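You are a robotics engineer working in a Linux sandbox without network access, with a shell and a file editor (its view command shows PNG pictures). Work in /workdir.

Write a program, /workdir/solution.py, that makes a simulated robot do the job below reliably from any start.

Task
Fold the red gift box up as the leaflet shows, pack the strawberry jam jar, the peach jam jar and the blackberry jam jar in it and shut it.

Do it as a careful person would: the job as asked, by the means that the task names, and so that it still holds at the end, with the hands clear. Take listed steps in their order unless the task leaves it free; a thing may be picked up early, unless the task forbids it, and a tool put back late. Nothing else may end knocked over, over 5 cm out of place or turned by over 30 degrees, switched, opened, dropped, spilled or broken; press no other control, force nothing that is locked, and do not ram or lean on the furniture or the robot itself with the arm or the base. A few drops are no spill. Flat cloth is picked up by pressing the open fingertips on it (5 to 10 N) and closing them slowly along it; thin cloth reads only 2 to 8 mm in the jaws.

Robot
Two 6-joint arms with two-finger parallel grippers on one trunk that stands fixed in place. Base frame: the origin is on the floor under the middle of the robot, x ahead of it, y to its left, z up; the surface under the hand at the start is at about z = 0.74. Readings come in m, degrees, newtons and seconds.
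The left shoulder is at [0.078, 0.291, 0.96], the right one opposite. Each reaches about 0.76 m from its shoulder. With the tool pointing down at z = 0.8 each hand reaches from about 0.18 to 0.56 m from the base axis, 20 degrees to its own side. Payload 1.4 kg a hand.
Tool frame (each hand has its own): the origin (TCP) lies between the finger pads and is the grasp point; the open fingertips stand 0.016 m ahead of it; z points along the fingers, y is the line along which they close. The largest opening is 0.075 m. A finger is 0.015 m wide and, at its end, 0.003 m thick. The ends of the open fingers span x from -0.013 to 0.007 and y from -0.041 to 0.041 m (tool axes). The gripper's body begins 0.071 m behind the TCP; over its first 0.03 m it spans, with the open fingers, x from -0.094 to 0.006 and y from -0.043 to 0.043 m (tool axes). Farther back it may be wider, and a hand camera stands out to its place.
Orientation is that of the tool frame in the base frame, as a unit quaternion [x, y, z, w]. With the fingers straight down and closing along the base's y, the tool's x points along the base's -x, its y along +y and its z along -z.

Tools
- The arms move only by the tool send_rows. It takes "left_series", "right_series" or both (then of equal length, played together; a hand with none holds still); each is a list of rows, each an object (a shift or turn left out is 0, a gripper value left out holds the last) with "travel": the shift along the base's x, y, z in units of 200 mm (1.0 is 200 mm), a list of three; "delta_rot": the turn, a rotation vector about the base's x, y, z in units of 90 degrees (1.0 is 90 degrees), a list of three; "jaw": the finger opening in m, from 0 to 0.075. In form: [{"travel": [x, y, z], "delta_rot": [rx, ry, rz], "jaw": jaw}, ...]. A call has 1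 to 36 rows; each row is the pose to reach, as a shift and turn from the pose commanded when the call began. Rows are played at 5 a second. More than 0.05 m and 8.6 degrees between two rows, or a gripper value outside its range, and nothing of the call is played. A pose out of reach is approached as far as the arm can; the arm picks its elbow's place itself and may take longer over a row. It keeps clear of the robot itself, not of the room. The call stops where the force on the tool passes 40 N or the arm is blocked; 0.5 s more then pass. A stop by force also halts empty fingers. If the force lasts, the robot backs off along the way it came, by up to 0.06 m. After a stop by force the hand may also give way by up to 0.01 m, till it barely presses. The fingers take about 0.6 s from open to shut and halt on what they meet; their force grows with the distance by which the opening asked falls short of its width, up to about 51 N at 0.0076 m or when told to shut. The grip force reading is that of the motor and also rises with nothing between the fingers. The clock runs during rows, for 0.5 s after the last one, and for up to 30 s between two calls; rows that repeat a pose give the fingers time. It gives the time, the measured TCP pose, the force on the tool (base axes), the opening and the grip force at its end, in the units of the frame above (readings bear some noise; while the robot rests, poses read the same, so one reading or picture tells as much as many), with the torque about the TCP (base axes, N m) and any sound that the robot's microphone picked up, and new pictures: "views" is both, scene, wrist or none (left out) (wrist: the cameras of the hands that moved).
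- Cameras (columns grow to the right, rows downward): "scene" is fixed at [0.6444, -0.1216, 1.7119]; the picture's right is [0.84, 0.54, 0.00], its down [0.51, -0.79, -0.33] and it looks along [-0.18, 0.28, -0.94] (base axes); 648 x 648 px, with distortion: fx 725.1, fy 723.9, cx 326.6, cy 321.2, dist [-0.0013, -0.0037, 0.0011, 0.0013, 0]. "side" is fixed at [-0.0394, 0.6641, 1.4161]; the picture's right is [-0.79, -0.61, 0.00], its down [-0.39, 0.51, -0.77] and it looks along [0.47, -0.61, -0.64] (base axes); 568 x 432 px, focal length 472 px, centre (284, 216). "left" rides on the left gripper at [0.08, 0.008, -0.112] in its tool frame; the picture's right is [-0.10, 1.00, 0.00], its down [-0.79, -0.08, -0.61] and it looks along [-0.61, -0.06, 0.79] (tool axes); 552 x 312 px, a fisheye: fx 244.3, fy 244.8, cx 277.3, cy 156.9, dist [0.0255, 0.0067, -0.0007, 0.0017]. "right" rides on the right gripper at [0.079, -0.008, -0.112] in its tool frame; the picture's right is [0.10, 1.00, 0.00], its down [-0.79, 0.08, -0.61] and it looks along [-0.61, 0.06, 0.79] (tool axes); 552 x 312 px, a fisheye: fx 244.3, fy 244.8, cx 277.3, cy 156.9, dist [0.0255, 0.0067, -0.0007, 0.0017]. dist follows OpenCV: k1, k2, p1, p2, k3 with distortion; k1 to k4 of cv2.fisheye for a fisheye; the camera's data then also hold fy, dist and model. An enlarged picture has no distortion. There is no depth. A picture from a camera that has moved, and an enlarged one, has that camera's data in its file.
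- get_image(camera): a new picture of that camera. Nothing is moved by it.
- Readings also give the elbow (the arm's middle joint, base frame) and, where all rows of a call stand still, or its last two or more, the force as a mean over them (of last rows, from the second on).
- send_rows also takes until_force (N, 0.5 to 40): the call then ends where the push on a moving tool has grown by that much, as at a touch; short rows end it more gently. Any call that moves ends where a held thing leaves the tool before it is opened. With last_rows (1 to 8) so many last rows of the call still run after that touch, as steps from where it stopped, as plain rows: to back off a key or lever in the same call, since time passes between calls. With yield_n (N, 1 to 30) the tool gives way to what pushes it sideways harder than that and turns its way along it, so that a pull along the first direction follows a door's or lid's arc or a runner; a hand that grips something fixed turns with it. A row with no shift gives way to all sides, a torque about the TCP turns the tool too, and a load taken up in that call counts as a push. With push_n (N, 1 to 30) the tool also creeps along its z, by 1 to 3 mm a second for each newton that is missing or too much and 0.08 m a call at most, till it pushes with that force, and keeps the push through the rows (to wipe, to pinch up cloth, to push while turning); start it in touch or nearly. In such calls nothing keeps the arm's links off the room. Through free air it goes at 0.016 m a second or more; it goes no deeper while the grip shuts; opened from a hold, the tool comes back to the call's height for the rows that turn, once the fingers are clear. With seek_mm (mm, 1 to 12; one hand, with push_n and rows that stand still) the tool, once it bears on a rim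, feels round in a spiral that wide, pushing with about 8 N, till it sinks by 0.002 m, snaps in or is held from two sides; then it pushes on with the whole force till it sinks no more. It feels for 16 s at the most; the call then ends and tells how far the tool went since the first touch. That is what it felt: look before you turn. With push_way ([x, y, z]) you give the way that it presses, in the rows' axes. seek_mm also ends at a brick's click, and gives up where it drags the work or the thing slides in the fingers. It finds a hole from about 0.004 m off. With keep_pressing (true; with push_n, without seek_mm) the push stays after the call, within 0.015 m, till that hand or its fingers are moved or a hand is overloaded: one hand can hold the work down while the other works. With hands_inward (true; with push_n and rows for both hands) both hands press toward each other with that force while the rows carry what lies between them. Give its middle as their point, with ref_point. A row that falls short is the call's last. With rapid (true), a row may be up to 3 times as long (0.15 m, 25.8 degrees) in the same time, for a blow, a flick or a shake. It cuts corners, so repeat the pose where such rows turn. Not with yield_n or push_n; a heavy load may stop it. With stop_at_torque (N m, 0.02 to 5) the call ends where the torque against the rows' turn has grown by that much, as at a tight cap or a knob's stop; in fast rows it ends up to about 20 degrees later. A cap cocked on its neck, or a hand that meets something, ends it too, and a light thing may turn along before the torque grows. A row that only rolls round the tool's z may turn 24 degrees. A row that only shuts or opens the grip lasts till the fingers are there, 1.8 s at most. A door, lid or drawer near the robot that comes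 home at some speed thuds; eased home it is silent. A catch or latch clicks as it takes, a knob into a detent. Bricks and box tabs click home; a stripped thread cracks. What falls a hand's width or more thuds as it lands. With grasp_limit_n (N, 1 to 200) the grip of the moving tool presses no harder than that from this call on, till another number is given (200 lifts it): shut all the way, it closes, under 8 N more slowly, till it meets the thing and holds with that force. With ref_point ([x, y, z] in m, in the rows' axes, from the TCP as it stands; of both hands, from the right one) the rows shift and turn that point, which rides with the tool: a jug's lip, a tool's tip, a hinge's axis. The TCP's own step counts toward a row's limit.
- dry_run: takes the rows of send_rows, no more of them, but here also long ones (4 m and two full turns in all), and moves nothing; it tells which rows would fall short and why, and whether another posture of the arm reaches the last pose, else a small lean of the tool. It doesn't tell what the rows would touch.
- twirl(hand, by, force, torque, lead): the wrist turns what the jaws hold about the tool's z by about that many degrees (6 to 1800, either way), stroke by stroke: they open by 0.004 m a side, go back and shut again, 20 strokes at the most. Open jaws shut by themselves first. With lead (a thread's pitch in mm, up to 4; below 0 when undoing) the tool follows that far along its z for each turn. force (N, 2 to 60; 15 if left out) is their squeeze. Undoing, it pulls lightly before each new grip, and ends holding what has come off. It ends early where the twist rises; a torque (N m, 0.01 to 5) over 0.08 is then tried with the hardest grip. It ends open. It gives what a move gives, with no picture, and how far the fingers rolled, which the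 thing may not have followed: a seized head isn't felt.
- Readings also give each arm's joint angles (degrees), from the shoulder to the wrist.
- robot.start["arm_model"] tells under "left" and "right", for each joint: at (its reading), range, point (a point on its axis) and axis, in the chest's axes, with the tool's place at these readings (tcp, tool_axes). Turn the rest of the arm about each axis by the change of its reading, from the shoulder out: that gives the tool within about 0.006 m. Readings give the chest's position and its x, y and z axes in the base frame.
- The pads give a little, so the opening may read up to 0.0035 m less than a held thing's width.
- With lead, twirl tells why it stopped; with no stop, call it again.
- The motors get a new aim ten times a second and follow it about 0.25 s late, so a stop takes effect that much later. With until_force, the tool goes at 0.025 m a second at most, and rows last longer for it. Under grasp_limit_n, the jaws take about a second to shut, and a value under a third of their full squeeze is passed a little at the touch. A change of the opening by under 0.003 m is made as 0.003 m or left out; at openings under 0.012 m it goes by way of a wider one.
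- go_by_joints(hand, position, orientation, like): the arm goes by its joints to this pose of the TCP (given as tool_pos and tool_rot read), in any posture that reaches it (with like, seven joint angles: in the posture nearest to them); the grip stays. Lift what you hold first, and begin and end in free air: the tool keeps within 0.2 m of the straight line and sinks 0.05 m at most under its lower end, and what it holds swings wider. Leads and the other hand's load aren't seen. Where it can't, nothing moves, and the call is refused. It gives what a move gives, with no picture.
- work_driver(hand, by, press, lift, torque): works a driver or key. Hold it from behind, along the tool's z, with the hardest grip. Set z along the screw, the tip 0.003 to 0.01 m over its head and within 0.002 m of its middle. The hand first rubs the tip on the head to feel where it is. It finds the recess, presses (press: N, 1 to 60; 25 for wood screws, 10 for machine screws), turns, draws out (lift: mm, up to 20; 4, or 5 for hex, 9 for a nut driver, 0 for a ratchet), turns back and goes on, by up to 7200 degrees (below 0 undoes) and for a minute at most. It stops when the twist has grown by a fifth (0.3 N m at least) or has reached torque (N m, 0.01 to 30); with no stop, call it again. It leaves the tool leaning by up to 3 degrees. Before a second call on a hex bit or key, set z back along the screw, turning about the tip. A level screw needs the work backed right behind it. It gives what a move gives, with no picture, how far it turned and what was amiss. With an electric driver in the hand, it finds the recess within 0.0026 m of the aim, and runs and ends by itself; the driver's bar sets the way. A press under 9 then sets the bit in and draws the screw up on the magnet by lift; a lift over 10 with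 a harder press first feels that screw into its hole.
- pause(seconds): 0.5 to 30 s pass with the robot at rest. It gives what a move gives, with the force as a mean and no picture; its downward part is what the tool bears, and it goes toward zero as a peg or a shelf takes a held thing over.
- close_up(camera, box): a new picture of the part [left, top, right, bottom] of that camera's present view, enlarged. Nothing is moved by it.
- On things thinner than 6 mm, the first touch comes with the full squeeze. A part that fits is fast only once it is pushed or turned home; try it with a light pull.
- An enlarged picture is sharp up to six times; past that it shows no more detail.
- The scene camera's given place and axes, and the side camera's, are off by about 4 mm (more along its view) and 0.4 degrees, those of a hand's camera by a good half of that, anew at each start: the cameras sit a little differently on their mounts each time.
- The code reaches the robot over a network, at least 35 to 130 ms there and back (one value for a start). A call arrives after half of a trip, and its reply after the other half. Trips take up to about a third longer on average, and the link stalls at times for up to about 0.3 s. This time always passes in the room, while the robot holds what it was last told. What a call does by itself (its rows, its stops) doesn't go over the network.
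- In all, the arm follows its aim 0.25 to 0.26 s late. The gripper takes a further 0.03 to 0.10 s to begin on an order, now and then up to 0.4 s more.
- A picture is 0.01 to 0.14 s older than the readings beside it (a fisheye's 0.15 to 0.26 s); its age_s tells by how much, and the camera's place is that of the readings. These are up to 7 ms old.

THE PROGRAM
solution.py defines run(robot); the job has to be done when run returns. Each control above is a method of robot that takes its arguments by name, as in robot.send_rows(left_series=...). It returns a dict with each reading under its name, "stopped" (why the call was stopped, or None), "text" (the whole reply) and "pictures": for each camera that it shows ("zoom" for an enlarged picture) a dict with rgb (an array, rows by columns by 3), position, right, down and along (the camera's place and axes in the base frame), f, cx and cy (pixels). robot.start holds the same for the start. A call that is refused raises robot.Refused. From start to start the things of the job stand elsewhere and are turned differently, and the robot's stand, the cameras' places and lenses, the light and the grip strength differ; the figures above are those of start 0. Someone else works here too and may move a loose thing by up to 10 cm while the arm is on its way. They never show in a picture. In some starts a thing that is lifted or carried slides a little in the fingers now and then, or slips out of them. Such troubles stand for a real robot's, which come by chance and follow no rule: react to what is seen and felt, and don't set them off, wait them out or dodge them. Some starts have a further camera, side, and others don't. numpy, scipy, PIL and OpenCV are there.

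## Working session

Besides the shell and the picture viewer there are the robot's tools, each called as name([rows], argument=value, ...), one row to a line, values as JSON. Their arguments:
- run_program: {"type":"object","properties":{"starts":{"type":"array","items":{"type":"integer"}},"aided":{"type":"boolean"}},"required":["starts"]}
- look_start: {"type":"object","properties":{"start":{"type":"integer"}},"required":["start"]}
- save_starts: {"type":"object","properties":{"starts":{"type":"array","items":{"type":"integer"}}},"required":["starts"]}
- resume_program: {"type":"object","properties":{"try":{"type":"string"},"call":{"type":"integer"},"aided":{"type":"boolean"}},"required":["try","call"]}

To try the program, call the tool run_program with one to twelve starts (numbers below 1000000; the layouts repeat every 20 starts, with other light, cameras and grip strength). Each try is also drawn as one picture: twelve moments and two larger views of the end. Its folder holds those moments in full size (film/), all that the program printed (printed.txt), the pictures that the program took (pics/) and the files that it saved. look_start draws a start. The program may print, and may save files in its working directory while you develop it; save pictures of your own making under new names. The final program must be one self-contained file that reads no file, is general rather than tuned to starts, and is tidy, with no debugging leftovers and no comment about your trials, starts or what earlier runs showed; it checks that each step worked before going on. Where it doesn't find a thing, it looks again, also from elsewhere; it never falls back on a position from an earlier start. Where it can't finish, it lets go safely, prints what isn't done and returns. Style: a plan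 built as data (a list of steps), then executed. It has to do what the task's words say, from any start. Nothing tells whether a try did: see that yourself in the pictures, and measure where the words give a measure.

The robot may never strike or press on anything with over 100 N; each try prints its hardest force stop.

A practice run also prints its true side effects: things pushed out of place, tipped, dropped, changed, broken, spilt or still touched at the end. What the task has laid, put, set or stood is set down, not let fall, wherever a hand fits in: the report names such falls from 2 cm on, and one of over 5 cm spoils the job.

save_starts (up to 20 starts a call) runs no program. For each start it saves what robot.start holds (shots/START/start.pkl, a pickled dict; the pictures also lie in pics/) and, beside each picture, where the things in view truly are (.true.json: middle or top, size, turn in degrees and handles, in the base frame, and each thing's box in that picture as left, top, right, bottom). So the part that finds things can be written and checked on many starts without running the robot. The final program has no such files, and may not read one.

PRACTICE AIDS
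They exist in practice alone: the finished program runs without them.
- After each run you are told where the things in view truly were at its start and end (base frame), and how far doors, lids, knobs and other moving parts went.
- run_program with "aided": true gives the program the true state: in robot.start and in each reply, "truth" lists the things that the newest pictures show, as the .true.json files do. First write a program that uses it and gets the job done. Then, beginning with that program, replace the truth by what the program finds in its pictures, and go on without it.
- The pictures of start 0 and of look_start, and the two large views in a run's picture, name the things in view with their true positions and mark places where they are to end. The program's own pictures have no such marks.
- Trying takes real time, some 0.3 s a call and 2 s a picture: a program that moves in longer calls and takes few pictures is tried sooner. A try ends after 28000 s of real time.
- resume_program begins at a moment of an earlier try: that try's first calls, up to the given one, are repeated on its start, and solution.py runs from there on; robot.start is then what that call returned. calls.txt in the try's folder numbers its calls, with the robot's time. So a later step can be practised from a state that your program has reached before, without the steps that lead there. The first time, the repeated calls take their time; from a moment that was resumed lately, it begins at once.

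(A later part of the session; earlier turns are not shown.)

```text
truly, parts that move: red gift box back wall turns from 90 (shut) to 0 (open) degrees: -0 at the start, -0.1 to 138.7 on the way, 89.3 at the end; red gift box right back ear turns from 90 (shut) to 0 (open) degrees: 0 at the start, -5.1 to 164.6 on the way, 89.4 at the end; red gift box right outer wall turns from 90 (shut) to 0 (open) degrees: -0 at the start, -0.2 to 90.6 on the way, 89.6 at the end; red gift box lid turns from 90 (shut) to 0 (open) degrees: -0 at the start, -0.1 to 16.6 on the way, 2.9 at the end; red gift box right wall top turns from 90 (shut) to 0 (open) degrees: -0 at the start, -1.3 to 99.3 on the way, 81.4 at the end; red gift box right lid wing turns from 90 (shut) to 0 (open) degrees: 0 at the start, 0 to 0.7 on the way, 0.3 at the end; red gift box front wall turns from 90 (shut) to 0 (open) degrees: 0 at the start, 0 to 152.8 on the way, 89.3 at the end; red gift box right front ear turns from 90 (shut) to 0 (open) degrees: -0 at the start, -39.6 to 172 on the way, 89.4 at the end
Could not stand the strawberry jam jar in the box: the box does not stay put.
Could not stand the strawberry jam jar in the box: the box does not stay put.
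Could not stand the strawberry jam jar in the box: the box does not stay put.
Could not stand the strawberry jam jar in the box: the box does not stay put.
Could not stand the strawberry jam jar in the box: the box does not stay put.
Not done: stand the strawberry jam jar in the box.

start 30: the program ran to its end; ended at 1051 s after 550 calls; force stops 0; side effects: none; picture: runs/092_start30/film.png
truly, at the start (base frame, m): red gift box middle [0.349, 0.135, 0.741], turned -94.0 degrees; strawberry jam jar middle [0.284, -0.252, 0.761], turned -77.0 degrees; red gift box inside top [0.353, 0.135, 0.743], turned -94.0 degrees; peach jam jar middle [0.357, -0.235, 0.761], turned -77.0 degrees; blackberry jam jar middle [0.43, -0.218, 0.761], turned -77.0 degrees; tasting jar tray middle [0.357, -0.235, 0.746], turned -77.0 degrees; red gift box right front ear middle [0.268, 0.033, 0.741], turned to -0.0 degrees (shut 90.0, open 0.0); red gift box front wall middle [0.274, 0.14, 0.741], turned to 0.0 degrees (shut 90.0, open 0.0); red gift box right inner wall middle [0.336, -0.049, 0.741], turned to -0.0 degrees (shut 90.0, open 0.0); red gift box right outer wall middle [0.341, 0.015, 0.741], turned to -0.0 degrees (shut 90.0, open 0.0); red gift box right wall top middle [0.338, -0.017, 0.741], turned to -0.0 degrees (shut 90.0, open 0.0); red gift box right back ear middle [0.415, 0.022, 0.741], turned to 0.0 degrees (shut 90.0, open 0.0); red gift box back wall middle [0.425, 0.13, 0.741], turned to -0.0 degrees (shut 90.0, open 0.0); red gift box left front ear middle [0.283, 0.247, 0.741], turned to -0.0 degrees (shut 90.0, open 0.0); red gift box left outer wall middle [0.358, 0.255, 0.741], turned to -0.0 degrees (shut 90.0, open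 0.0); red gift box right lid wing middle [0.491, 0.024, 0.741], turned to 0.0 degrees (shut 90.0, open 0.0)
truly, at the end (base frame, m): red gift box middle [0.423, 0.144, 0.741], turned -81.0 degrees; strawberry jam jar middle [0.433, 0.097, 0.76], turned -39.0 degrees; red gift box inside top [0.427, 0.145, 0.743], turned -81.0 degrees; peach jam jar middle [0.425, 0.144, 0.76], turned -23.0 degrees; blackberry jam jar middle [0.417, 0.192, 0.76], turned -23.0 degrees; red gift box left wall top middle [0.409, 0.231, 0.8], turned to 81.1 degrees (shut 90.0, open 0.0); tasting jar tray middle [0.357, -0.235, 0.746], turned -77.0 degrees; red gift box left front ear middle [0.383, 0.226, 0.769], turned to 89.4 degrees (shut 90.0, open 0.0); red gift box left outer wall middle [0.409, 0.234, 0.771], turned to 89.6 degrees (shut 90.0, open 0.0); red gift box left inner wall middle [0.41, 0.227, 0.772], turned to 98.1 degrees (shut 90.0, open 0.0); red gift box left lid wing middle [0.412, 0.223, 0.776], turned to 90.6 degrees (shut 90.0, open 0.0); red gift box left back ear middle [0.435, 0.235, 0.768], turned to 89.4 degrees (shut 90.0, open 0.0); washing basket middle [0.6, -0.51, 0.79], turned -90.0 degrees; green t-shirt middle [0.603, -0.501, 0.776], its own corners (two of the hem, then the upper outer ends) [[0.524, -0.505, 0.745], [0.596, -0.497, 0.745], [0.652, -0.599, 0.745], [0.548, -0.424, 0.745]], the middle of its top edge [0.687, -0.524, 0.749], 20% lying open
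truly, parts that move: red gift box right front ear turns from 90 (shut) to 0 (open) degrees: -0 at the start, -39.3 to 172 on the way, 89.4 at the end; red gift box front wall turns from 90 (shut) to 0 (open) degrees: 0 at the start, 0 to 153.2 on the way, 89.1 at the end; red gift box right inner wall turns from 90 (shut) to 0 (open) degrees: -0 at the start, -0 to 110.9 on the way, 97.6 at the end; red gift box right outer wall turns from 90 (shut) to 0 (open) degrees: -0 at the start, -1.3 to 90.5 on the way, 89.6 at the end; red gift box right wall top turns from 90 (shut) to 0 (open) degrees: -0 at the start, -1.9 to 99 on the way, 81.6 at the end; red gift box right back ear turns from 90 (shut) to 0 (open) degrees: 0 at the start, -5.1 to 163.6 on the way, 89.4 at the end; red gift box back wall turns from 90 (shut) to 0 (open) degrees: -0 at the start, -0.2 to 138.8 on the way, 91.3 at the end; red gift box left front ear turns from 90 (shut) to 0 (open) degrees: -0 at the start, -39.3 to 172 on the way, 89.4 at the end
finished

start 31: the program ran to its end; ended at 555 s after 316 calls; force stops 0; side effects: none; picture: runs/092_start31/film.png
truly, at the start (base frame, m): red gift box middle [0.285, 0.156, 0.741], turned -94.0 degrees; strawberry jam jar middle [0.234, -0.225, 0.761], turned -99.0 degrees; red gift box inside top [0.289, 0.156, 0.743], turned -94.0 degrees; peach jam jar middle [0.308, -0.237, 0.761], turned -99.0 degrees; blackberry jam jar middle [0.382, -0.249, 0.761], turned -99.0 degrees; red gift box back wall middle [0.36, 0.15, 0.741], turned to -0.0 degrees (shut 90.0, open 0.0); red gift box right back ear middle [0.35, 0.043, 0.741], turned to 0.0 degrees (shut 90.0, open 0.0); red gift box right outer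 wall middle [0.276, 0.036, 0.741], turned to -0.0 degrees (shut 90.0, open 0.0); red gift box front wall middle [0.21, 0.162, 0.741], turned to 0.0 degrees (shut 90.0, open 0.0); red gift box lid middle [0.434, 0.145, 0.741], turned to -0.0 degrees (shut 90.0, open 0.0); red gift box right wall top middle [0.273, 0.004, 0.741], turned to -0.0 degrees (shut 90.0, open 0.0); red gift box right front ear middle [0.203, 0.054, 0.741], turned to -0.0 degrees (shut 90.0, open 0.0); red gift box right lid wing middle [0.426, 0.045, 0.741], turned to 0.0 degrees (shut 90.0, open 0.0); red gift box left back ear middle [0.366, 0.258, 0.741], turned to 0.0 degrees (shut 90.0, open 0.0); red gift box left outer wall middle [0.294, 0.276, 0.741], turned to -0.0 degrees (shut 90.0, open 0.0); tasting jar tray middle [0.308, -0.237, 0.746], turned -99.0 degrees
truly, at the end (base frame, m): red gift box middle [0.377, 0.253, 0.742], turned -86.0 degrees; strawberry jam jar middle [0.234, -0.225, 0.761], turned -99.0 degrees; red gift box inside top [0.381, 0.253, 0.743], turned -86.0 degrees; peach jam jar middle [0.308, -0.237, 0.761], turned -99.0 degrees; blackberry jam jar middle [0.382, -0.249, 0.761], turned -99.0 degrees; red gift box left front ear middle [0.309, 0.355, 0.765], turned to -16.7 degrees (shut 90.0, open 0.0); red gift box left inner wall middle [0.365, 0.436, 0.742], turned to 0.2 degrees (shut 90.0, open 0.0); red gift box left wall top middle [0.367, 0.405, 0.742], turned to -0.1 degrees (shut 90.0, open 0.0); red gift box left lid wing middle [0.452, 0.358, 0.838], turned to 0.2 degrees (shut 90.0, open 0.0); red gift box left outer wall middle [0.369, 0.373, 0.742], turned to 0.0 degrees (shut 90.0, open 0.0); red gift box left back ear middle [0.427,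 0.364, 0.767], turned to -0.9 degrees (shut 90.0, open 0.0); red gift box front wall middle [0.321, 0.249, 0.769], turned to 70.3 degrees (shut 90.0, open 0.0); red gift box tuck flap middle [0.472, 0.259, 0.906], turned to 19.9 degrees (shut 90.0, open 0.0); washing basket middle [0.55, -0.51, 0.79], turned -90.0 degrees; green t-shirt middle [0.553, -0.501, 0.776], its own corners (two of the hem, then the upper outer ends) [[0.474, -0.505, 0.745], [0.546, -0.497, 0.745], [0.602, -0.599, 0.745], [0.498, -0.424, 0.745]], the middle of its top edge [0.637, -0.524, 0.749], 20% lying open; red gift box lid middle [0.459, 0.258, 0.838], turned to 4.8 degrees (shut 90.0, open 0.0)
truly, parts that move: red gift box back wall turns from 90 (shut) to 0 (open) degrees: -0 at the start, -0.2 to 138.5 on the way, 67.4 at the end; red gift box right back ear turns from 90 (shut) to 0 (open) degrees: 0 at the start, -4.9 to 1.1 on the way, -0.9 at the end; red gift box right outer wall turns from 90 (shut) to 0 (open) degrees: -0 at the start, -0.1 to 0.4 on the way, -0 at the end; red gift box front wall turns from 90 (shut) to 0 (open) degrees: 0 at the start, -0.1 to 152.3 on the way, 70.3 at the end; red gift box lid turns from 90 (shut) to 0 (open) degrees: -0 at the start, -0.1 to 18.5 on the way, 4.8 at the end; red gift box right wall top turns from 90 (shut) to 0 (open) degrees: -0 at the start, -0.5 to 1.4 on the way, 0.4 at the end; red gift box right front ear turns from 90 (shut) to 0 (open) degrees: -0 at the start, -37.6 to -0 on the way, -16.1 at the end; red gift box right lid wing turns from 90 (shut) to 0 (open) degrees: 0 at the start, 0 to 0.2 on the way, 0.2 at the end
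Not done: lift the left side flap off the table.

start 33: the program ran to its end; ended at 1020 s after 558 calls; force stops 0; side effects: none; picture: runs/092_start33/film.png
truly, at the start (base frame, m): red gift box middle [0.398, 0.353, 0.741], turned -70.0 degrees; strawberry jam jar middle [0.361, -0.075, 0.761], turned -91.0 degrees; red gift box inside top [0.402, 0.354, 0.743], turned -70.0 degrees; peach jam jar middle [0.436, -0.077, 0.761], turned -91.0 degrees; blackberry jam jar middle [0.511, -0.078, 0.761], turned -91.0 degrees; red gift box front wall middle [0.327, 0.328, 0.741], turned to 0.0 degrees (shut 90.0, open 0.0); red gift box right front ear middle [0.364, 0.227, 0.741], turned to -0.0 degrees (shut 90.0, open 0.0); red gift box right outer wall middle [0.438, 0.24, 0.741], turned to -0.0 degrees (shut 90.0, open 0.0); red gift box right wall top middle [0.449, 0.21, 0.741], turned to -0.0 degrees (shut 90.0, open 0.0); red gift box left front ear middle [0.292, 0.43, 0.741], turned to -0.0 degrees (shut 90.0, open 0.0); red gift box back wall middle [0.469, 0.379, 0.741], turned to -0.0 degrees (shut 90.0, open 0.0); red gift box right back ear middle [0.504, 0.277, 0.741], turned to 0.0 degrees (shut 90.0, open 0.0); red gift box right inner wall middle [0.459, 0.18, 0.741], turned to -0.0 degrees (shut 90.0, open 0.0); red gift box left outer wall middle [0.358, 0.466, 0.741], turned to -0.0 degrees (shut 90.0, open 0.0); red gift box left wall top middle [0.347, 0.497, 0.741], turned to -0.0 degrees (shut 90.0, open 0.0); red gift box left back ear middle [0.432, 0.479, 0.741], turned to 0.0 degrees (shut 90.0, open 0.0)
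truly, at the end (base frame, m): red gift box middle [0.416, 0.151, 0.741], turned -80.0 degrees; strawberry jam jar middle [0.424, 0.103, 0.76], turned -38.0 degrees; red gift box inside top [0.42, 0.151, 0.743], turned -80.0 degrees; peach jam jar middle [0.419, 0.145, 0.76], turned -37.0 degrees; blackberry jam jar middle [0.409, 0.197, 0.76], turned -36.0 degrees; red gift box left wall top middle [0.4, 0.237, 0.8], turned to 79.0 degrees (shut 90.0, open 0.0); red gift box left front ear middle [0.374, 0.232, 0.769], turned to 89.4 degrees (shut 90.0, open 0.0); red gift box left outer wall middle [0.4, 0.24, 0.771], turned to 89.6 degrees (shut 90.0, open 0.0); red gift box left inner wall middle [0.401, 0.233, 0.773], turned to 100.2 degrees (shut 90.0, open 0.0); red gift box left lid wing middle [0.403, 0.23, 0.776], turned to 89.0 degrees (shut 90.0, open 0.0); red gift box left back ear middle [0.426, 0.241, 0.768], turned to 89.4 degrees (shut 90.0, open 0.0)
truly, parts that move: red gift box front wall turns from 90 (shut) to 0 (open) degrees: 0 at the start, -0.1 to 151.7 on the way, 89.1 at the end; red gift box right front ear turns from 90 (shut) to 0 (open) degrees: -0 at the start, -34.4 to 172 on the way, 89.4 at the end; red gift box right outer wall turns from 90 (shut) to 0 (open) degrees: -0 at the start, -0.1 to 90.6 on the way, 89.6 at the end; red gift box right wall top turns from 90 (shut) to 0 (open) degrees: -0 at the start, -1 to 98.9 on the way, 82 at the end; red gift box left front ear turns from 90 (shut) to 0 (open) degrees: -0 at the start, -34.4 to 172 on the way, 89.4 at the end; red gift box back wall turns from 90 (shut) to 0 (open) degrees: -0 at the start, -0.1 to 137.5 on the way, 91.3 at the end; red gift box right back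 ear turns from 90 (shut) to 0 (open) degrees: 0 at the start, -3.6 to 170.3 on the way, 89.4 at the end; red gift box right inner wall turns from 90 (shut) to 0 (open) degrees: -0 at the start, -0 to 112.4 on the way, 97.2 at the end
Could not fold the left lid wing: out of the left arm's reach.
finished

start 36: the program ran to its end; ended at 1135 s after 609 calls; force stops 0; side effects: none; picture: runs/092_start36/film.png
truly, at the start (base frame, m): red gift box middle [0.472, 0.194, 0.741], turned -76.0 degrees; strawberry jam jar middle [0.463, -0.161, 0.761], turned -98.0 degrees; red gift box inside top [0.476, 0.195, 0.743], turned -76.0 degrees; peach jam jar middle [0.538, -0.172, 0.761], turned -98.0 degrees; blackberry jam jar middle [0.612, -0.182, 0.761], turned -98.0 degrees; red gift box front wall middle [0.399, 0.176, 0.741], turned to 0.0 degrees (shut 90.0, open 0.0); red gift box right front ear middle [0.426, 0.072, 0.741], turned to -0.0 degrees (shut 90.0, open 0.0); red gift box left front ear middle [0.375, 0.28, 0.741], turned to -0.0 degrees (shut 90.0, open 0.0); red gift box right outer wall middle [0.501, 0.077, 0.741], turned to -0.0 degrees (shut 90.0, open 0.0); red gift box right wall top middle [0.509, 0.046, 0.741], turned to -0.0 degrees (shut 90.0, open 0.0); red gift box left outer wall middle [0.444, 0.31, 0.741], turned to -0.0 degrees (shut 90.0, open 0.0); red gift box right inner wall middle [0.516, 0.015, 0.741], turned to -0.0 degrees (shut 90.0, open 0.0); red gift box left wall top middle [0.436, 0.342, 0.741], turned to -0.0 degrees (shut 90.0, open 0.0); red gift box back wall middle [0.546, 0.212, 0.741], turned to -0.0 degrees (shut 90.0, open 0.0); red gift box right back ear middle [0.57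, 0.107, 0.741], turned to 0.0 degrees (shut 90.0, open 0.0); red gift box left inner wall middle [0.428, 0.372, 0.741], turned to -0.0 degrees (shut 90.0, open 0.0)
truly, at the end (base frame, m): red gift box middle [0.419, 0.146, 0.741], turned -81.0 degrees; strawberry jam jar middle [0.428, 0.098, 0.76], turned -44.0 degrees; red gift box inside top [0.423, 0.146, 0.743], turned -81.0 degrees; peach jam jar middle [0.421, 0.148, 0.76], turned -43.0 degrees; blackberry jam jar middle [0.412, 0.197, 0.76], turned -43.0 degrees; red gift box left wall top middle [0.406, 0.233, 0.8], turned to 82.8 degrees (shut 90.0, open 0.0); red gift box left front ear middle [0.38, 0.228, 0.769], turned to 89.4 degrees (shut 90.0, open 0.0); red gift box left outer wall middle [0.406, 0.236, 0.771], turned to 89.6 degrees (shut 90.0, open 0.0); red gift box left inner wall middle [0.407, 0.229, 0.772], turned to 96.5 degrees (shut 90.0, open 0.0); red gift box left lid wing middle [0.409, 0.225, 0.776], turned to 90.0 degrees (shut 90.0, open 0.0); red gift box left back ear middle [0.432, 0.236, 0.768], turned to 89.4 degrees (shut 90.0, open 0.0)
truly, parts that move: red gift box front wall turns from 90 (shut) to 0 (open) degrees: 0 at the start, -0.1 to 151.3 on the way, 89.1 at the end; red gift box right front ear turns from 90 (shut) to 0 (open) degrees: -0 at the start, -33.6 to 172 on the way, 89.4 at the end; red gift box left front ear turns from 90 (shut) to 0 (open) degrees: -0 at the start, -33.6 to 172 on the way, 89.4 at the end; red gift box right outer wall turns from 90 (shut) to 0 (open) degrees: -0 at the start, -0.2 to 90.6 on the way, 89.6 at the end; red gift box right wall top turns from 90 (shut) to 0 (open) degrees: -0 at the start, -2.1 to 98.9 on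 the way, 81.6 at the end; red gift box left outer wall turns from 90 (shut) to 0 (open) degrees: -0 at the start, -1.7 to 90.7 on the way, 89.6 at the end; red gift box right inner wall turns from 90 (shut) to 0 (open) degrees: -0 at the start, -0 to 110.5 on the way, 97.6 at the end; red gift box left wall top turns from 90 (shut) to 0 (open) degrees: -0 at the start, -1.6 to 97.1 on the way, 82.8 at the end
Could not fold the back wall up: the box is not as it was left.
finished

start 37: the program ran to its end; ended at 1070 s after 571 calls; force stops 0; side effects: none; picture: runs/092_start37/film.png
truly, at the start (base frame, m): red gift box middle [0.286, 0.102, 0.741], turned -108.0 degrees; strawberry jam jar middle [0.226, -0.198, 0.761], turned -96.0 degrees; red gift box inside top [0.29, 0.101, 0.743], turned -108.0 degrees; peach jam jar middle [0.3, -0.206, 0.761], turned -96.0 degrees; blackberry jam jar middle [0.375, -0.215, 0.761], turned -96.0 degrees; red gift box right outer wall middle [0.249, -0.012, 0.741], turned to -0.0 degrees (shut 90.0, open 0.0); red gift box right front ear middle [0.183, 0.022, 0.741], turned to -0.0 degrees (shut 90.0, open 0.0); red gift box front wall middle [0.214, 0.125, 0.741], turned to 0.0 degrees (shut 90.0, open 0.0); red gift box right wall top middle [0.24, -0.043, 0.741], turned to -0.0 degrees (shut 90.0, open 0.0); red gift box right back ear middle [0.324, -0.023, 0.741], turned to 0.0 degrees (shut 90.0, open 0.0); red gift box back wall middle [0.358, 0.079, 0.741], turned to -0.0 degrees (shut 90.0, open 0.0); red gift box right inner wall middle [0.23, -0.073, 0.741], turned to -0.0 degrees (shut 90.0, open 0.0); tasting jar tray middle [0.3, -0.206, 0.746], turned -96.0 degrees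; red gift box right lid wing middle [0.398, -0.039, 0.741], turned to 0.0 degrees (shut 90.0, open 0.0); red gift box lid middle [0.428, 0.057, 0.741], turned to -0.0 degrees (shut 90.0, open 0.0); red gift box left front ear middle [0.248, 0.227, 0.741], turned to -0.0 degrees (shut 90.0, open 0.0)
truly, at the end (base frame, m): red gift box middle [0.418, 0.165, 0.741], turned -79.0 degrees; strawberry jam jar middle [0.426, 0.12, 0.76], turned -87.0 degrees; red gift box inside top [0.422, 0.166, 0.743], turned -79.0 degrees; peach jam jar middle [0.418, 0.171, 0.76], turned -55.0 degrees; blackberry jam jar middle [0.408, 0.211, 0.76], turned -40.0 degrees; red gift box left wall top middle [0.401, 0.251, 0.8], turned to 81.3 degrees (shut 90.0, open 0.0); green t-shirt middle [0.553, -0.501, 0.776], its own corners (two of the hem, then the upper outer ends) [[0.474, -0.505, 0.745], [0.546, -0.497, 0.745], [0.602, -0.599, 0.745], [0.498, -0.424, 0.745]], the middle of its top edge [0.637, -0.524, 0.749], 20% lying open; washing basket middle [0.55, -0.51, 0.79], turned -90.0 degrees; red gift box left front ear middle [0.374, 0.246, 0.769], turned to 89.4 degrees (shut 90.0, open 0.0); red gift box left outer wall middle [0.4, 0.254, 0.771], turned to 89.6 degrees (shut 90.0, open 0.0); red gift box left inner wall middle [0.401, 0.247, 0.772], turned to 97.9 degrees (shut 90.0, open 0.0); red gift box left lid wing middle [0.404, 0.243, 0.776], turned to 90.6 degrees (shut 90.0, open 0.0); red gift box left back ear middle [0.426, 0.256, 0.768], turned to 89.4 degrees (shut 90.0, open 0.0); tasting jar tray middle [0.3, -0.206, 0.746], turned -96.0 degrees
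truly, parts that move: red gift box right outer wall turns from 90 (shut) to 0 (open) degrees: -0 at the start, -0.2 to 90.5 on the way, 89.6 at the end; red gift box right front ear turns from 90 (shut) to 0 (open) degrees: -0 at the start, -41 to 172 on the way, 89.4 at the end; red gift box front wall turns from 90 (shut) to 0 (open) degrees: 0 at the start, -0.1 to 153.1 on the way, 89.1 at the end; red gift box right wall top turns from 90 (shut) to 0 (open) degrees: -0 at the start, -2.1 to 99 on the way, 82.3 at the end; red gift box right back ear turns from 90 (shut) to 0 (open) degrees: 0 at the start, -4.3 to 162.1 on the way, 89.4 at the end; red gift box back wall turns from 90 (shut) to 0 (open) degrees: -0 at the start, -0.1 to 137.9 on the way, 91.3 at the end; red gift box right inner wall turns from 90 (shut) to 0 (open) degrees: -0 at the start, -0 to 108 on the way, 96.9 at the end; red gift box right lid wing turns from 90 (shut) to 0 (open) degrees: 0 at the start, 0 to 172 on the way, 93.3 at the end
finished

start 26: the program ran to its end; ended at 1167 s after 665 calls; force stops 0; side effects: none; picture: runs/092_start26/film.png
truly, at the start (base frame, m): red gift box middle [0.411, 0.183, 0.741], turned -36.0 degrees; strawberry jam jar middle [0.396, -0.1, 0.761], turned -83.0 degrees; red gift box inside top [0.413, 0.186, 0.743], turned -36.0 degrees; peach jam jar middle [0.47, -0.091, 0.761], turned -83.0 degrees; blackberry jam jar middle [0.545, -0.083, 0.761], turned -83.0 degrees; red gift box front wall middle [0.366, 0.122, 0.741], turned to 0.0 degrees (shut 90.0, open 0.0); red gift box left front ear middle [0.28, 0.187, 0.741], turned to -0.0 degrees (shut 90.0, open 0.0); red gift box left outer wall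 middle [0.314, 0.254, 0.741], turned to -0.0 degrees (shut 90.0, open 0.0); red gift box left wall top middle [0.288, 0.273, 0.741], turned to -0.0 degrees (shut 90.0, open 0.0); red gift box back wall middle [0.456, 0.244, 0.741], turned to -0.0 degrees (shut 90.0, open 0.0); red gift box left back ear middle [0.368, 0.306, 0.741], turned to 0.0 degrees (shut 90.0, open 0.0); red gift box left inner wall middle [0.263, 0.292, 0.741], turned to -0.0 degrees (shut 90.0, open 0.0); red gift box right front ear middle [0.453, 0.059, 0.741], turned to -0.0 degrees (shut 90.0, open 0.0); red gift box right outer wall middle [0.507, 0.111, 0.741], turned to -0.0 degrees (shut 90.0, open 0.0); red gift box right back ear middle [0.541, 0.178, 0.741], turned to 0.0 degrees (shut 90.0, open 0.0); red gift box lid middle [0.499, 0.303, 0.741], turned to -0.0 degrees (shut 90.0, open 0.0)
truly, at the end (base frame, m): red gift box middle [0.428, 0.15, 0.741], turned -73.0 degrees; strawberry jam jar middle [0.439, 0.105, 0.76], turned -25.0 degrees; red gift box inside top [0.432, 0.151, 0.743], turned -73.0 degrees; peach jam jar middle [0.427, 0.151, 0.76], turned -23.0 degrees; blackberry jam jar middle [0.411, 0.194, 0.76], turned -27.0 degrees; red gift box left wall top middle [0.403, 0.234, 0.8], turned to 81.3 degrees (shut 90.0, open 0.0); red gift box left front ear middle [0.377, 0.226, 0.769], turned to 89.4 degrees (shut 90.0, open 0.0); red gift box left outer wall middle [0.402, 0.237, 0.771], turned to 89.6 degrees (shut 90.0, open 0.0); red gift box left inner wall middle [0.404, 0.23, 0.772], turned to 97.9 degrees (shut 90.0, open 0.0); red gift box left lid wing middle [0.407, 0.225, 0.778], turned to 92.2 degrees (shut 90.0, open 0.0); red gift box left back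 ear middle [0.428, 0.241, 0.768], turned to 89.4 degrees (shut 90.0, open 0.0)
truly, parts that move: red gift box front wall turns from 90 (shut) to 0 (open) degrees: 0 at the start, -0.1 to 152.9 on the way, 89.1 at the end; red gift box left front ear turns from 90 (shut) to 0 (open) degrees: -0 at the start, -40 to 172 on the way, 89.4 at the end; red gift box left outer wall turns from 90 (shut) to 0 (open) degrees: -0 at the start, -0.2 to 90.7 on the way, 89.6 at the end; red gift box left wall top turns from 90 (shut) to 0 (open) degrees: -0 at the start, -1.8 to 97.7 on the way, 81.3 at the end; red gift box back wall turns from 90 (shut) to 0 (open) degrees: -0 at the start, -0.2 to 139 on the way, 91.3 at the end; red gift box left back ear turns from 90 (shut) to 0 (open) degrees: 0 at the start, -1.1 to 166.7 on the way, 89.4 at the end; red gift box left inner wall turns from 90 (shut) to 0 (open) degrees: -0 at the start, -0 to 110.2 on the way, 97.9 at the end; red gift box right front ear turns from 90 (shut) to 0 (open) degrees: -0 at the start, -40 to 172 on the way, 89.4 at the end
Could not fold the left back ear in: the right fingers shut to 0.0 mm.
Could not roll the right side wall in and lock it: right hand out of reach, approached as far as the arm can.
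Could not tuck the lid in: something is in the way of the lid.
finished

start 28: the program ran to its end; ended at 1044 s after 560 calls; force stops 0; side effects: none; picture: runs/092_start28/film.png
truly, at the start (base frame, m): red gift box middle [0.329, 0.253, 0.741], turned -86.0 degrees; strawberry jam jar middle [0.373, -0.076, 0.761], turned -91.0 degrees; red gift box inside top [0.333, 0.254, 0.743], turned -86.0 degrees; peach jam jar middle [0.448, -0.078, 0.761], turned -91.0 degrees; blackberry jam jar middle [0.523, -0.079, 0.761], turned -91.0 degrees; red gift box right front ear middle [0.262, 0.141, 0.741], turned to -0.0 degrees (shut 90.0, open 0.0); red gift box front wall middle [0.254, 0.248, 0.741], turned to 0.0 degrees (shut 90.0, open 0.0); red gift box right outer wall middle [0.337, 0.134, 0.741], turned to -0.0 degrees (shut 90.0, open 0.0); red gift box right wall top middle [0.339, 0.101, 0.741], turned to -0.0 degrees (shut 90.0, open 0.0); red gift box right inner wall middle [0.341, 0.07, 0.741], turned to -0.0 degrees (shut 90.0, open 0.0); red gift box right back ear middle [0.41, 0.151, 0.741], turned to 0.0 degrees (shut 90.0, open 0.0); red gift box back wall middle [0.404, 0.259, 0.741], turned to -0.0 degrees (shut 90.0, open 0.0); red gift box left front ear middle [0.247, 0.356, 0.741], turned to -0.0 degrees (shut 90.0, open 0.0); red gift box left outer wall middle [0.32, 0.373, 0.741], turned to -0.0 degrees (shut 90.0, open 0.0); red gift box right lid wing middle [0.484, 0.164, 0.741], turned to 0.0 degrees (shut 90.0, open 0.0); red gift box lid middle [0.478, 0.264, 0.741], turned to -0.0 degrees (shut 90.0, open 0.0)
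truly, at the end (base frame, m): red gift box middle [0.438, 0.135, 0.741], turned -76.0 degrees; strawberry jam jar middle [0.448, 0.089, 0.76], turned -35.0 degrees; red gift box inside top [0.442, 0.136, 0.743], turned -76.0 degrees; peach jam jar middle [0.435, 0.138, 0.76], turned -31.0 degrees; blackberry jam jar middle [0.424, 0.187, 0.76], turned -32.0 degrees; red gift box left wall top middle [0.417, 0.221, 0.8], turned to 81.1 degrees (shut 90.0, open 0.0); red gift box left front ear middle [0.391, 0.214, 0.769], turned to 89.4 degrees (shut 90.0, open 0.0); red gift box left outer wall middle [0.416, 0.224, 0.771], turned to 89.6 degrees (shut 90.0, open 0.0); red gift box left inner wall middle [0.418, 0.217, 0.772], turned to 98.1 degrees (shut 90.0, open 0.0); red gift box left lid wing middle [0.421, 0.213, 0.776], turned to 90.9 degrees (shut 90.0, open 0.0); red gift box left back ear middle [0.442, 0.227, 0.768], turned to 89.4 degrees (shut 90.0, open 0.0)
truly, parts that move: red gift box right front ear turns from 90 (shut) to 0 (open) degrees: -0 at the start, -36.9 to 172 on the way, 89.4 at the end; red gift box front wall turns from 90 (shut) to 0 (open) degrees: 0 at the start, 0 to 151.9 on the way, 89.1 at the end; red gift box right outer wall turns from 90 (shut) to 0 (open) degrees: -0 at the start, -0.2 to 90.5 on the way, 89.6 at the end; red gift box right wall top turns from 90 (shut) to 0 (open) degrees: -0 at the start, -1.8 to 99 on the way, 82.9 at the end; red gift box right inner wall turns from 90 (shut) to 0 (open) degrees: -0 at the start, -0 to 110 on the way, 96.4 at the end; red gift box right back ear turns from 90 (shut) to 0 (open) degrees: 0 at the start, -5 to 163.3 on the way, 89.4 at the end; red gift box back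 wall turns from 90 (shut) to 0 (open) degrees: -0 at the start, -0.1 to 138.8 on the way, 91.3 at the end; red gift box left front ear turns from 90 (shut) to 0 (open) degrees: -0 at the start, -36.9 to 172 on the way, 89.4 at the end
Could not tuck the lid in: out of the right arm's reach.
finished

start 32: the program ran to its end; ended at 1024 s after 552 calls; force stops 0; side effects: none; picture: runs/092_start32/film.png
truly, at the start (base frame, m): red gift box middle [0.316, 0.144, 0.741], turned -98.0 degrees; strawberry jam jar middle [0.293, -0.234, 0.761], turned -97.0 degrees; red gift box inside top [0.319, 0.144, 0.743], turned -98.0 degrees; peach jam jar middle [0.367, -0.243, 0.761], turned -97.0 degrees; blackberry jam jar middle [0.442, -0.252, 0.761], turned -97.0 degrees; tasting jar tray middle [0.367, -0.243, 0.746], turned -97.0 degrees; red gift box right front ear middle [0.227, 0.049, 0.741], turned to -0.0 degrees (shut 90.0, open 0.0); red gift box front wall middle [0.241, 0.155, 0.741], turned to 0.0 degrees (shut 90.0, open 0.0); red gift box right outer wall middle [0.298, 0.026, 0.741], turned to -0.0 degrees (shut 90.0, open 0.0); red gift box right wall top middle [0.293, -0.006, 0.741], turned to -0.0 degrees (shut 90.0, open 0.0); red gift box right back ear middle [0.373, 0.027, 0.741], turned to 0.0 degrees (shut 90.0, open 0.0); red gift box right inner wall middle [0.289, -0.038, 0.741], turned to -0.0 degrees (shut 90.0, open 0.0); red gift box back wall middle [0.39, 0.133, 0.741], turned to -0.0 degrees (shut 90.0, open 0.0); red gift box left front ear middle [0.258, 0.261, 0.741], turned to -0.0 degrees (shut 90.0, open 0.0); red gift box left outer wall middle [0.333, 0.263, 0.741], turned to -0.0 degrees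 (shut 90.0, open 0.0); red gift box right lid wing middle [0.448, 0.023, 0.741], turned to 0.0 degrees (shut 90.0, open 0.0)
truly, at the end (base frame, m): red gift box middle [0.418, 0.158, 0.741], turned -80.0 degrees; strawberry jam jar middle [0.424, 0.113, 0.76], turned -59.0 degrees; red gift box inside top [0.422, 0.159, 0.743], turned -80.0 degrees; peach jam jar middle [0.418, 0.157, 0.76], turned -43.0 degrees; blackberry jam jar middle [0.411, 0.206, 0.76], turned -43.0 degrees; red gift box left wall top middle [0.403, 0.245, 0.8], turned to 82.0 degrees (shut 90.0, open 0.0); red gift box left front ear middle [0.376, 0.24, 0.769], turned to 89.4 degrees (shut 90.0, open 0.0); red gift box left outer wall middle [0.402, 0.248, 0.771], turned to 89.6 degrees (shut 90.0, open 0.0); red gift box left inner wall middle [0.403, 0.241, 0.772], turned to 97.2 degrees (shut 90.0, open 0.0); tasting jar tray middle [0.367, -0.243, 0.746], turned -97.0 degrees; red gift box left lid wing middle [0.406, 0.236, 0.776], turned to 91.9 degrees (shut 90.0, open 0.0); red gift box left back ear middle [0.428, 0.249, 0.768], turned to 89.4 degrees (shut 90.0, open 0.0); washing basket middle [0.6, -0.51, 0.79], turned -90.0 degrees; green t-shirt middle [0.603, -0.501, 0.776], its own corners (two of the hem, then the upper outer ends) [[0.524, -0.505, 0.745], [0.596, -0.497, 0.745], [0.652, -0.599, 0.745], [0.548, -0.424, 0.745]], the middle of its top edge [0.687, -0.524, 0.749], 20% lying open
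truly, parts that move: red gift box right front ear turns from 90 (shut) to 0 (open) degrees: -0 at the start, -39.7 to 172 on the way, 89.4 at the end; red gift box front wall turns from 90 (shut) to 0 (open) degrees: 0 at the start, 0 to 152.7 on the way, 89.1 at the end; red gift box right outer wall turns from 90 (shut) to 0 (open) degrees: -0 at the start, -0.2 to 90.6 on the way, 89.6 at the end; red gift box right wall top turns from 90 (shut) to 0 (open) degrees: -0 at the start, -1.3 to 98.9 on the way, 81.8 at the end; red gift box right back ear turns from 90 (shut) to 0 (open) degrees: 0 at the start, -5.3 to 166.3 on the way, 89.4 at the end; red gift box right inner wall turns from 90 (shut) to 0 (open) degrees: -0 at the start, -0 to 112.1 on the way, 97.4 at the end; red gift box back wall turns from 90 (shut) to 0 (open) degrees: -0 at the start, -0.1 to 138.9 on the way, 91.3 at the end; red gift box left front ear turns from 90 (shut) to 0 (open) degrees: -0 at the start, -39.7 to 172 on the way, 89.4 at the end
finished

start 38: the program ran to its end; ended at 1075 s after 567 calls; force stops 0; side effects: none; picture: runs/092_start38/film.png
truly, at the start (base frame, m): red gift box middle [0.41, 0.24, 0.741], turned -96.0 degrees; strawberry jam jar middle [0.346, -0.077, 0.761], turned -101.0 degrees; red gift box inside top [0.414, 0.239, 0.743], turned -96.0 degrees; peach jam jar middle [0.419, -0.091, 0.761], turned -101.0 degrees; blackberry jam jar middle [0.493, -0.105, 0.761], turned -101.0 degrees; red gift box front wall middle [0.335, 0.248, 0.741], turned to 0.0 degrees (shut 90.0, open 0.0); red gift box right front ear middle [0.325, 0.141, 0.741], turned to -0.0 degrees (shut 90.0, open 0.0); tasting jar tray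 middle [0.419, -0.091, 0.746], turned -101.0 degrees; red gift box right outer wall middle [0.397, 0.12, 0.741], turned to -0.0 degrees (shut 90.0, open 0.0); red gift box right wall top middle [0.394, 0.088, 0.741], turned to -0.0 degrees (shut 90.0, open 0.0); red gift box left front ear middle [0.348, 0.354, 0.741], turned to -0.0 degrees (shut 90.0, open 0.0); red gift box back wall middle [0.485, 0.232, 0.741], turned to -0.0 degrees (shut 90.0, open 0.0); red gift box right inner wall middle [0.391, 0.057, 0.741], turned to -0.0 degrees (shut 90.0, open 0.0); red gift box right back ear middle [0.472, 0.125, 0.741], turned to 0.0 degrees (shut 90.0, open 0.0); red gift box left outer wall middle [0.423, 0.359, 0.741], turned to -0.0 degrees (shut 90.0, open 0.0); red gift box left wall top middle [0.426, 0.391, 0.741], turned to -0.0 degrees (shut 90.0, open 0.0)
truly, at the end (base frame, m): red gift box middle [0.418, 0.148, 0.741], turned -80.0 degrees; strawberry jam jar middle [0.426, 0.099, 0.76], turned -47.0 degrees; red gift box inside top [0.422, 0.148, 0.743], turned -80.0 degrees; peach jam jar middle [0.42, 0.147, 0.76], turned -48.0 degrees; blackberry jam jar middle [0.412, 0.198, 0.76], turned -49.0 degrees; red gift box left wall top middle [0.403, 0.234, 0.8], turned to 82.2 degrees (shut 90.0, open 0.0); red gift box left front ear middle [0.377, 0.23, 0.769], turned to 89.4 degrees (shut 90.0, open 0.0); red gift box left outer wall middle [0.403, 0.238, 0.771], turned to 89.6 degrees (shut 90.0, open 0.0); red gift box left inner wall middle [0.404, 0.231, 0.772], turned to 97.0 degrees (shut 90.0, open 0.0); red gift box left lid wing middle [0.406, 0.226, 0.776], turned to 92.4 degrees (shut 90.0, open 0.0); red gift box left back ear middle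 [0.429, 0.239, 0.768], turned to 89.4 degrees (shut 90.0, open 0.0)
truly, parts that move: red gift box front wall turns from 90 (shut) to 0 (open) degrees: 0 at the start, 0 to 152.9 on the way, 89.1 at the end; red gift box right front ear turns from 90 (shut) to 0 (open) degrees: -0 at the start, -38.3 to 172 on the way, 89.4 at the end; red gift box right outer wall turns from 90 (shut) to 0 (open) degrees: -0 at the start, -0.2 to 90.5 on the way, 89.6 at the end; red gift box right wall top turns from 90 (shut) to 0 (open) degrees: -0 at the start, -2.2 to 99.3 on the way, 83.1 at the end; red gift box left front ear turns from 90 (shut) to 0 (open) degrees: -0 at the start, -38.3 to 172 on the way, 89.4 at the end; red gift box back wall turns from 90 (shut) to 0 (open) degrees: -0 at the start, -0.2 to 138.8 on the way, 91.3 at the end; red gift box right inner wall turns from 90 (shut) to 0 (open) degrees: -0 at the start, -0 to 112.5 on the way, 96.1 at the end; red gift box right back ear turns from 90 (shut) to 0 (open) degrees: 0 at the start, -5.2 to 166.4 on the way, 89.4 at the end
finished
```

```bash
cd /workdir; wc -l src/*.py; grep -n "^##\|TROUBLE\|UNFIN\|click" runs/092_start27/log.txt | head -80
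```

```text
   115 src/a_geometry.py
   225 src/b_arm.py
    93 src/c_box.py
   258 src/d_vision.py
   156 src/e_rig.py
   111 src/f_room.py
   280 src/g_job.py
   172 src/h_survey.py
   220 src/i_walls.py
   202 src/j_sides.py
   251 src/k_pack.py
   146 src/y_plan.py
  2229 total
1:## 0 find the blank and the jars False
9:## 0 calibrate the right arm [ 316.  161. -142.]
10:## 0 calibrate the left arm [ 316.  161. -142.]
12:## 1 move the box to where the hands can work on it [ 316.  161. -142.]
50:## 1 lift the front wall off the table [384. 213.  -5.]
69:## 1 fold the front wall up [384. 211.  -5.]
84:## 2 move the box to where the hands can work on it [388. 212.  -5.]
89:## 2 lift the tuck flap off the table [387. 159. -24.]
110:## 2 fold the back wall up [387. 160. -24.]
125:## 3 move the box to where the hands can work on it [387. 159. -24.]
130:## 3 lift the right side flap off the table [381. 225. -90.]
147:## 3 lift the left side flap off the table [382. 222. -89.]
164:## 3 fold the right back ear in [382. 224. -90.]
177:## 3 fold the right front ear in [382. 224. -89.]
183:## 3 crease the right side flap [382. 224. -89.]
201:## 4 move the box to where the hands can work on it [383. 225. -89.]
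207:## 4 fold the left back ear in [388. 204. -89.]
223:## 4 fold the left front ear in [389. 204. -89.]
229:## 4 crease the left side flap [390. 203. -89.]
245:## 5 roll the left side wall in and lock it [390. 203. -90.]
266:   !! {'heard': 'click'}
273:## 5 roll the right side wall in and lock it [384. 200. -89.]
287:   !! {'heard': 'click'}
295:## 5 move the box to where the hands can work on it [385. 200. -90.]
304:## 5 see that the side walls hold [386. 108. -88.]
306:## 6 take the strawberry jam jar [386. 108. -88.]
314:## 6 stand the strawberry jam jar in the box [386. 108. -88.]
335:TROUBLE the box does not stay put set_jar/approach
337:UNFINISHED {'front': 89, 'tuck': 18, 'back': 89, 'lid': 4, 'innerR': 96, 'innerL': 96, 'back earR': 90, 'front earR': 90, 'outerR': 90, 'topR': 83, 'back earL': 90, 'front earL': 90, 'outerL': 90, 'topL': 84}
339:## 6 stand the strawberry jam jar in the box [386. 107. -88.]
360:TROUBLE the box does not stay put set_jar/approach
362:UNFINISHED {'front': 89, 'tuck': 18, 'back': 89, 'lid': 4, 'innerR': 96, 'innerL': 96, 'back earR': 90, 'front earR': 90, 'outerR': 90, 'topR': 83, 'back earL': 90, 'front earL': 90, 'outerL': 90, 'topL': 84}
364:## 6 stand the strawberry jam jar in the box [386. 108. -88.]
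385:TROUBLE the box does not stay put set_jar/approach
387:UNFINISHED {'front': 89, 'tuck': 18, 'back': 89, 'lid': 4, 'innerR': 96, 'innerL': 96, 'back earR': 90, 'front earR': 90, 'outerR': 90, 'topR': 82, 'back earL': 90, 'front earL': 90, 'outerL': 90, 'topL': 84}
389:## 6 stand the strawberry jam jar in the box [386. 108. -88.]
410:TROUBLE the box does not stay put set_jar/approach
412:UNFINISHED {'front': 89, 'tuck': 18, 'back': 89, 'lid': 4, 'innerR': 96, 'innerL': 96, 'back earR': 90, 'front earR': 90, 'outerR': 90, 'topR': 80, 'back earL': 90, 'front earL': 90, 'outerL': 91, 'topL': 84}
414:## 6 stand the strawberry jam jar in the box [386. 108. -88.]
435:TROUBLE the box does not stay put set_jar/approach
437:UNFINISHED {'front': 89, 'tuck': 18, 'back': 89, 'lid': 4, 'innerR': 96, 'innerL': 96, 'back earR': 90, 'front earR': 90, 'outerR': 90, 'topR': 79, 'back earL': 90, 'front earL': 90, 'outerL': 90, 'topL': 84}
```

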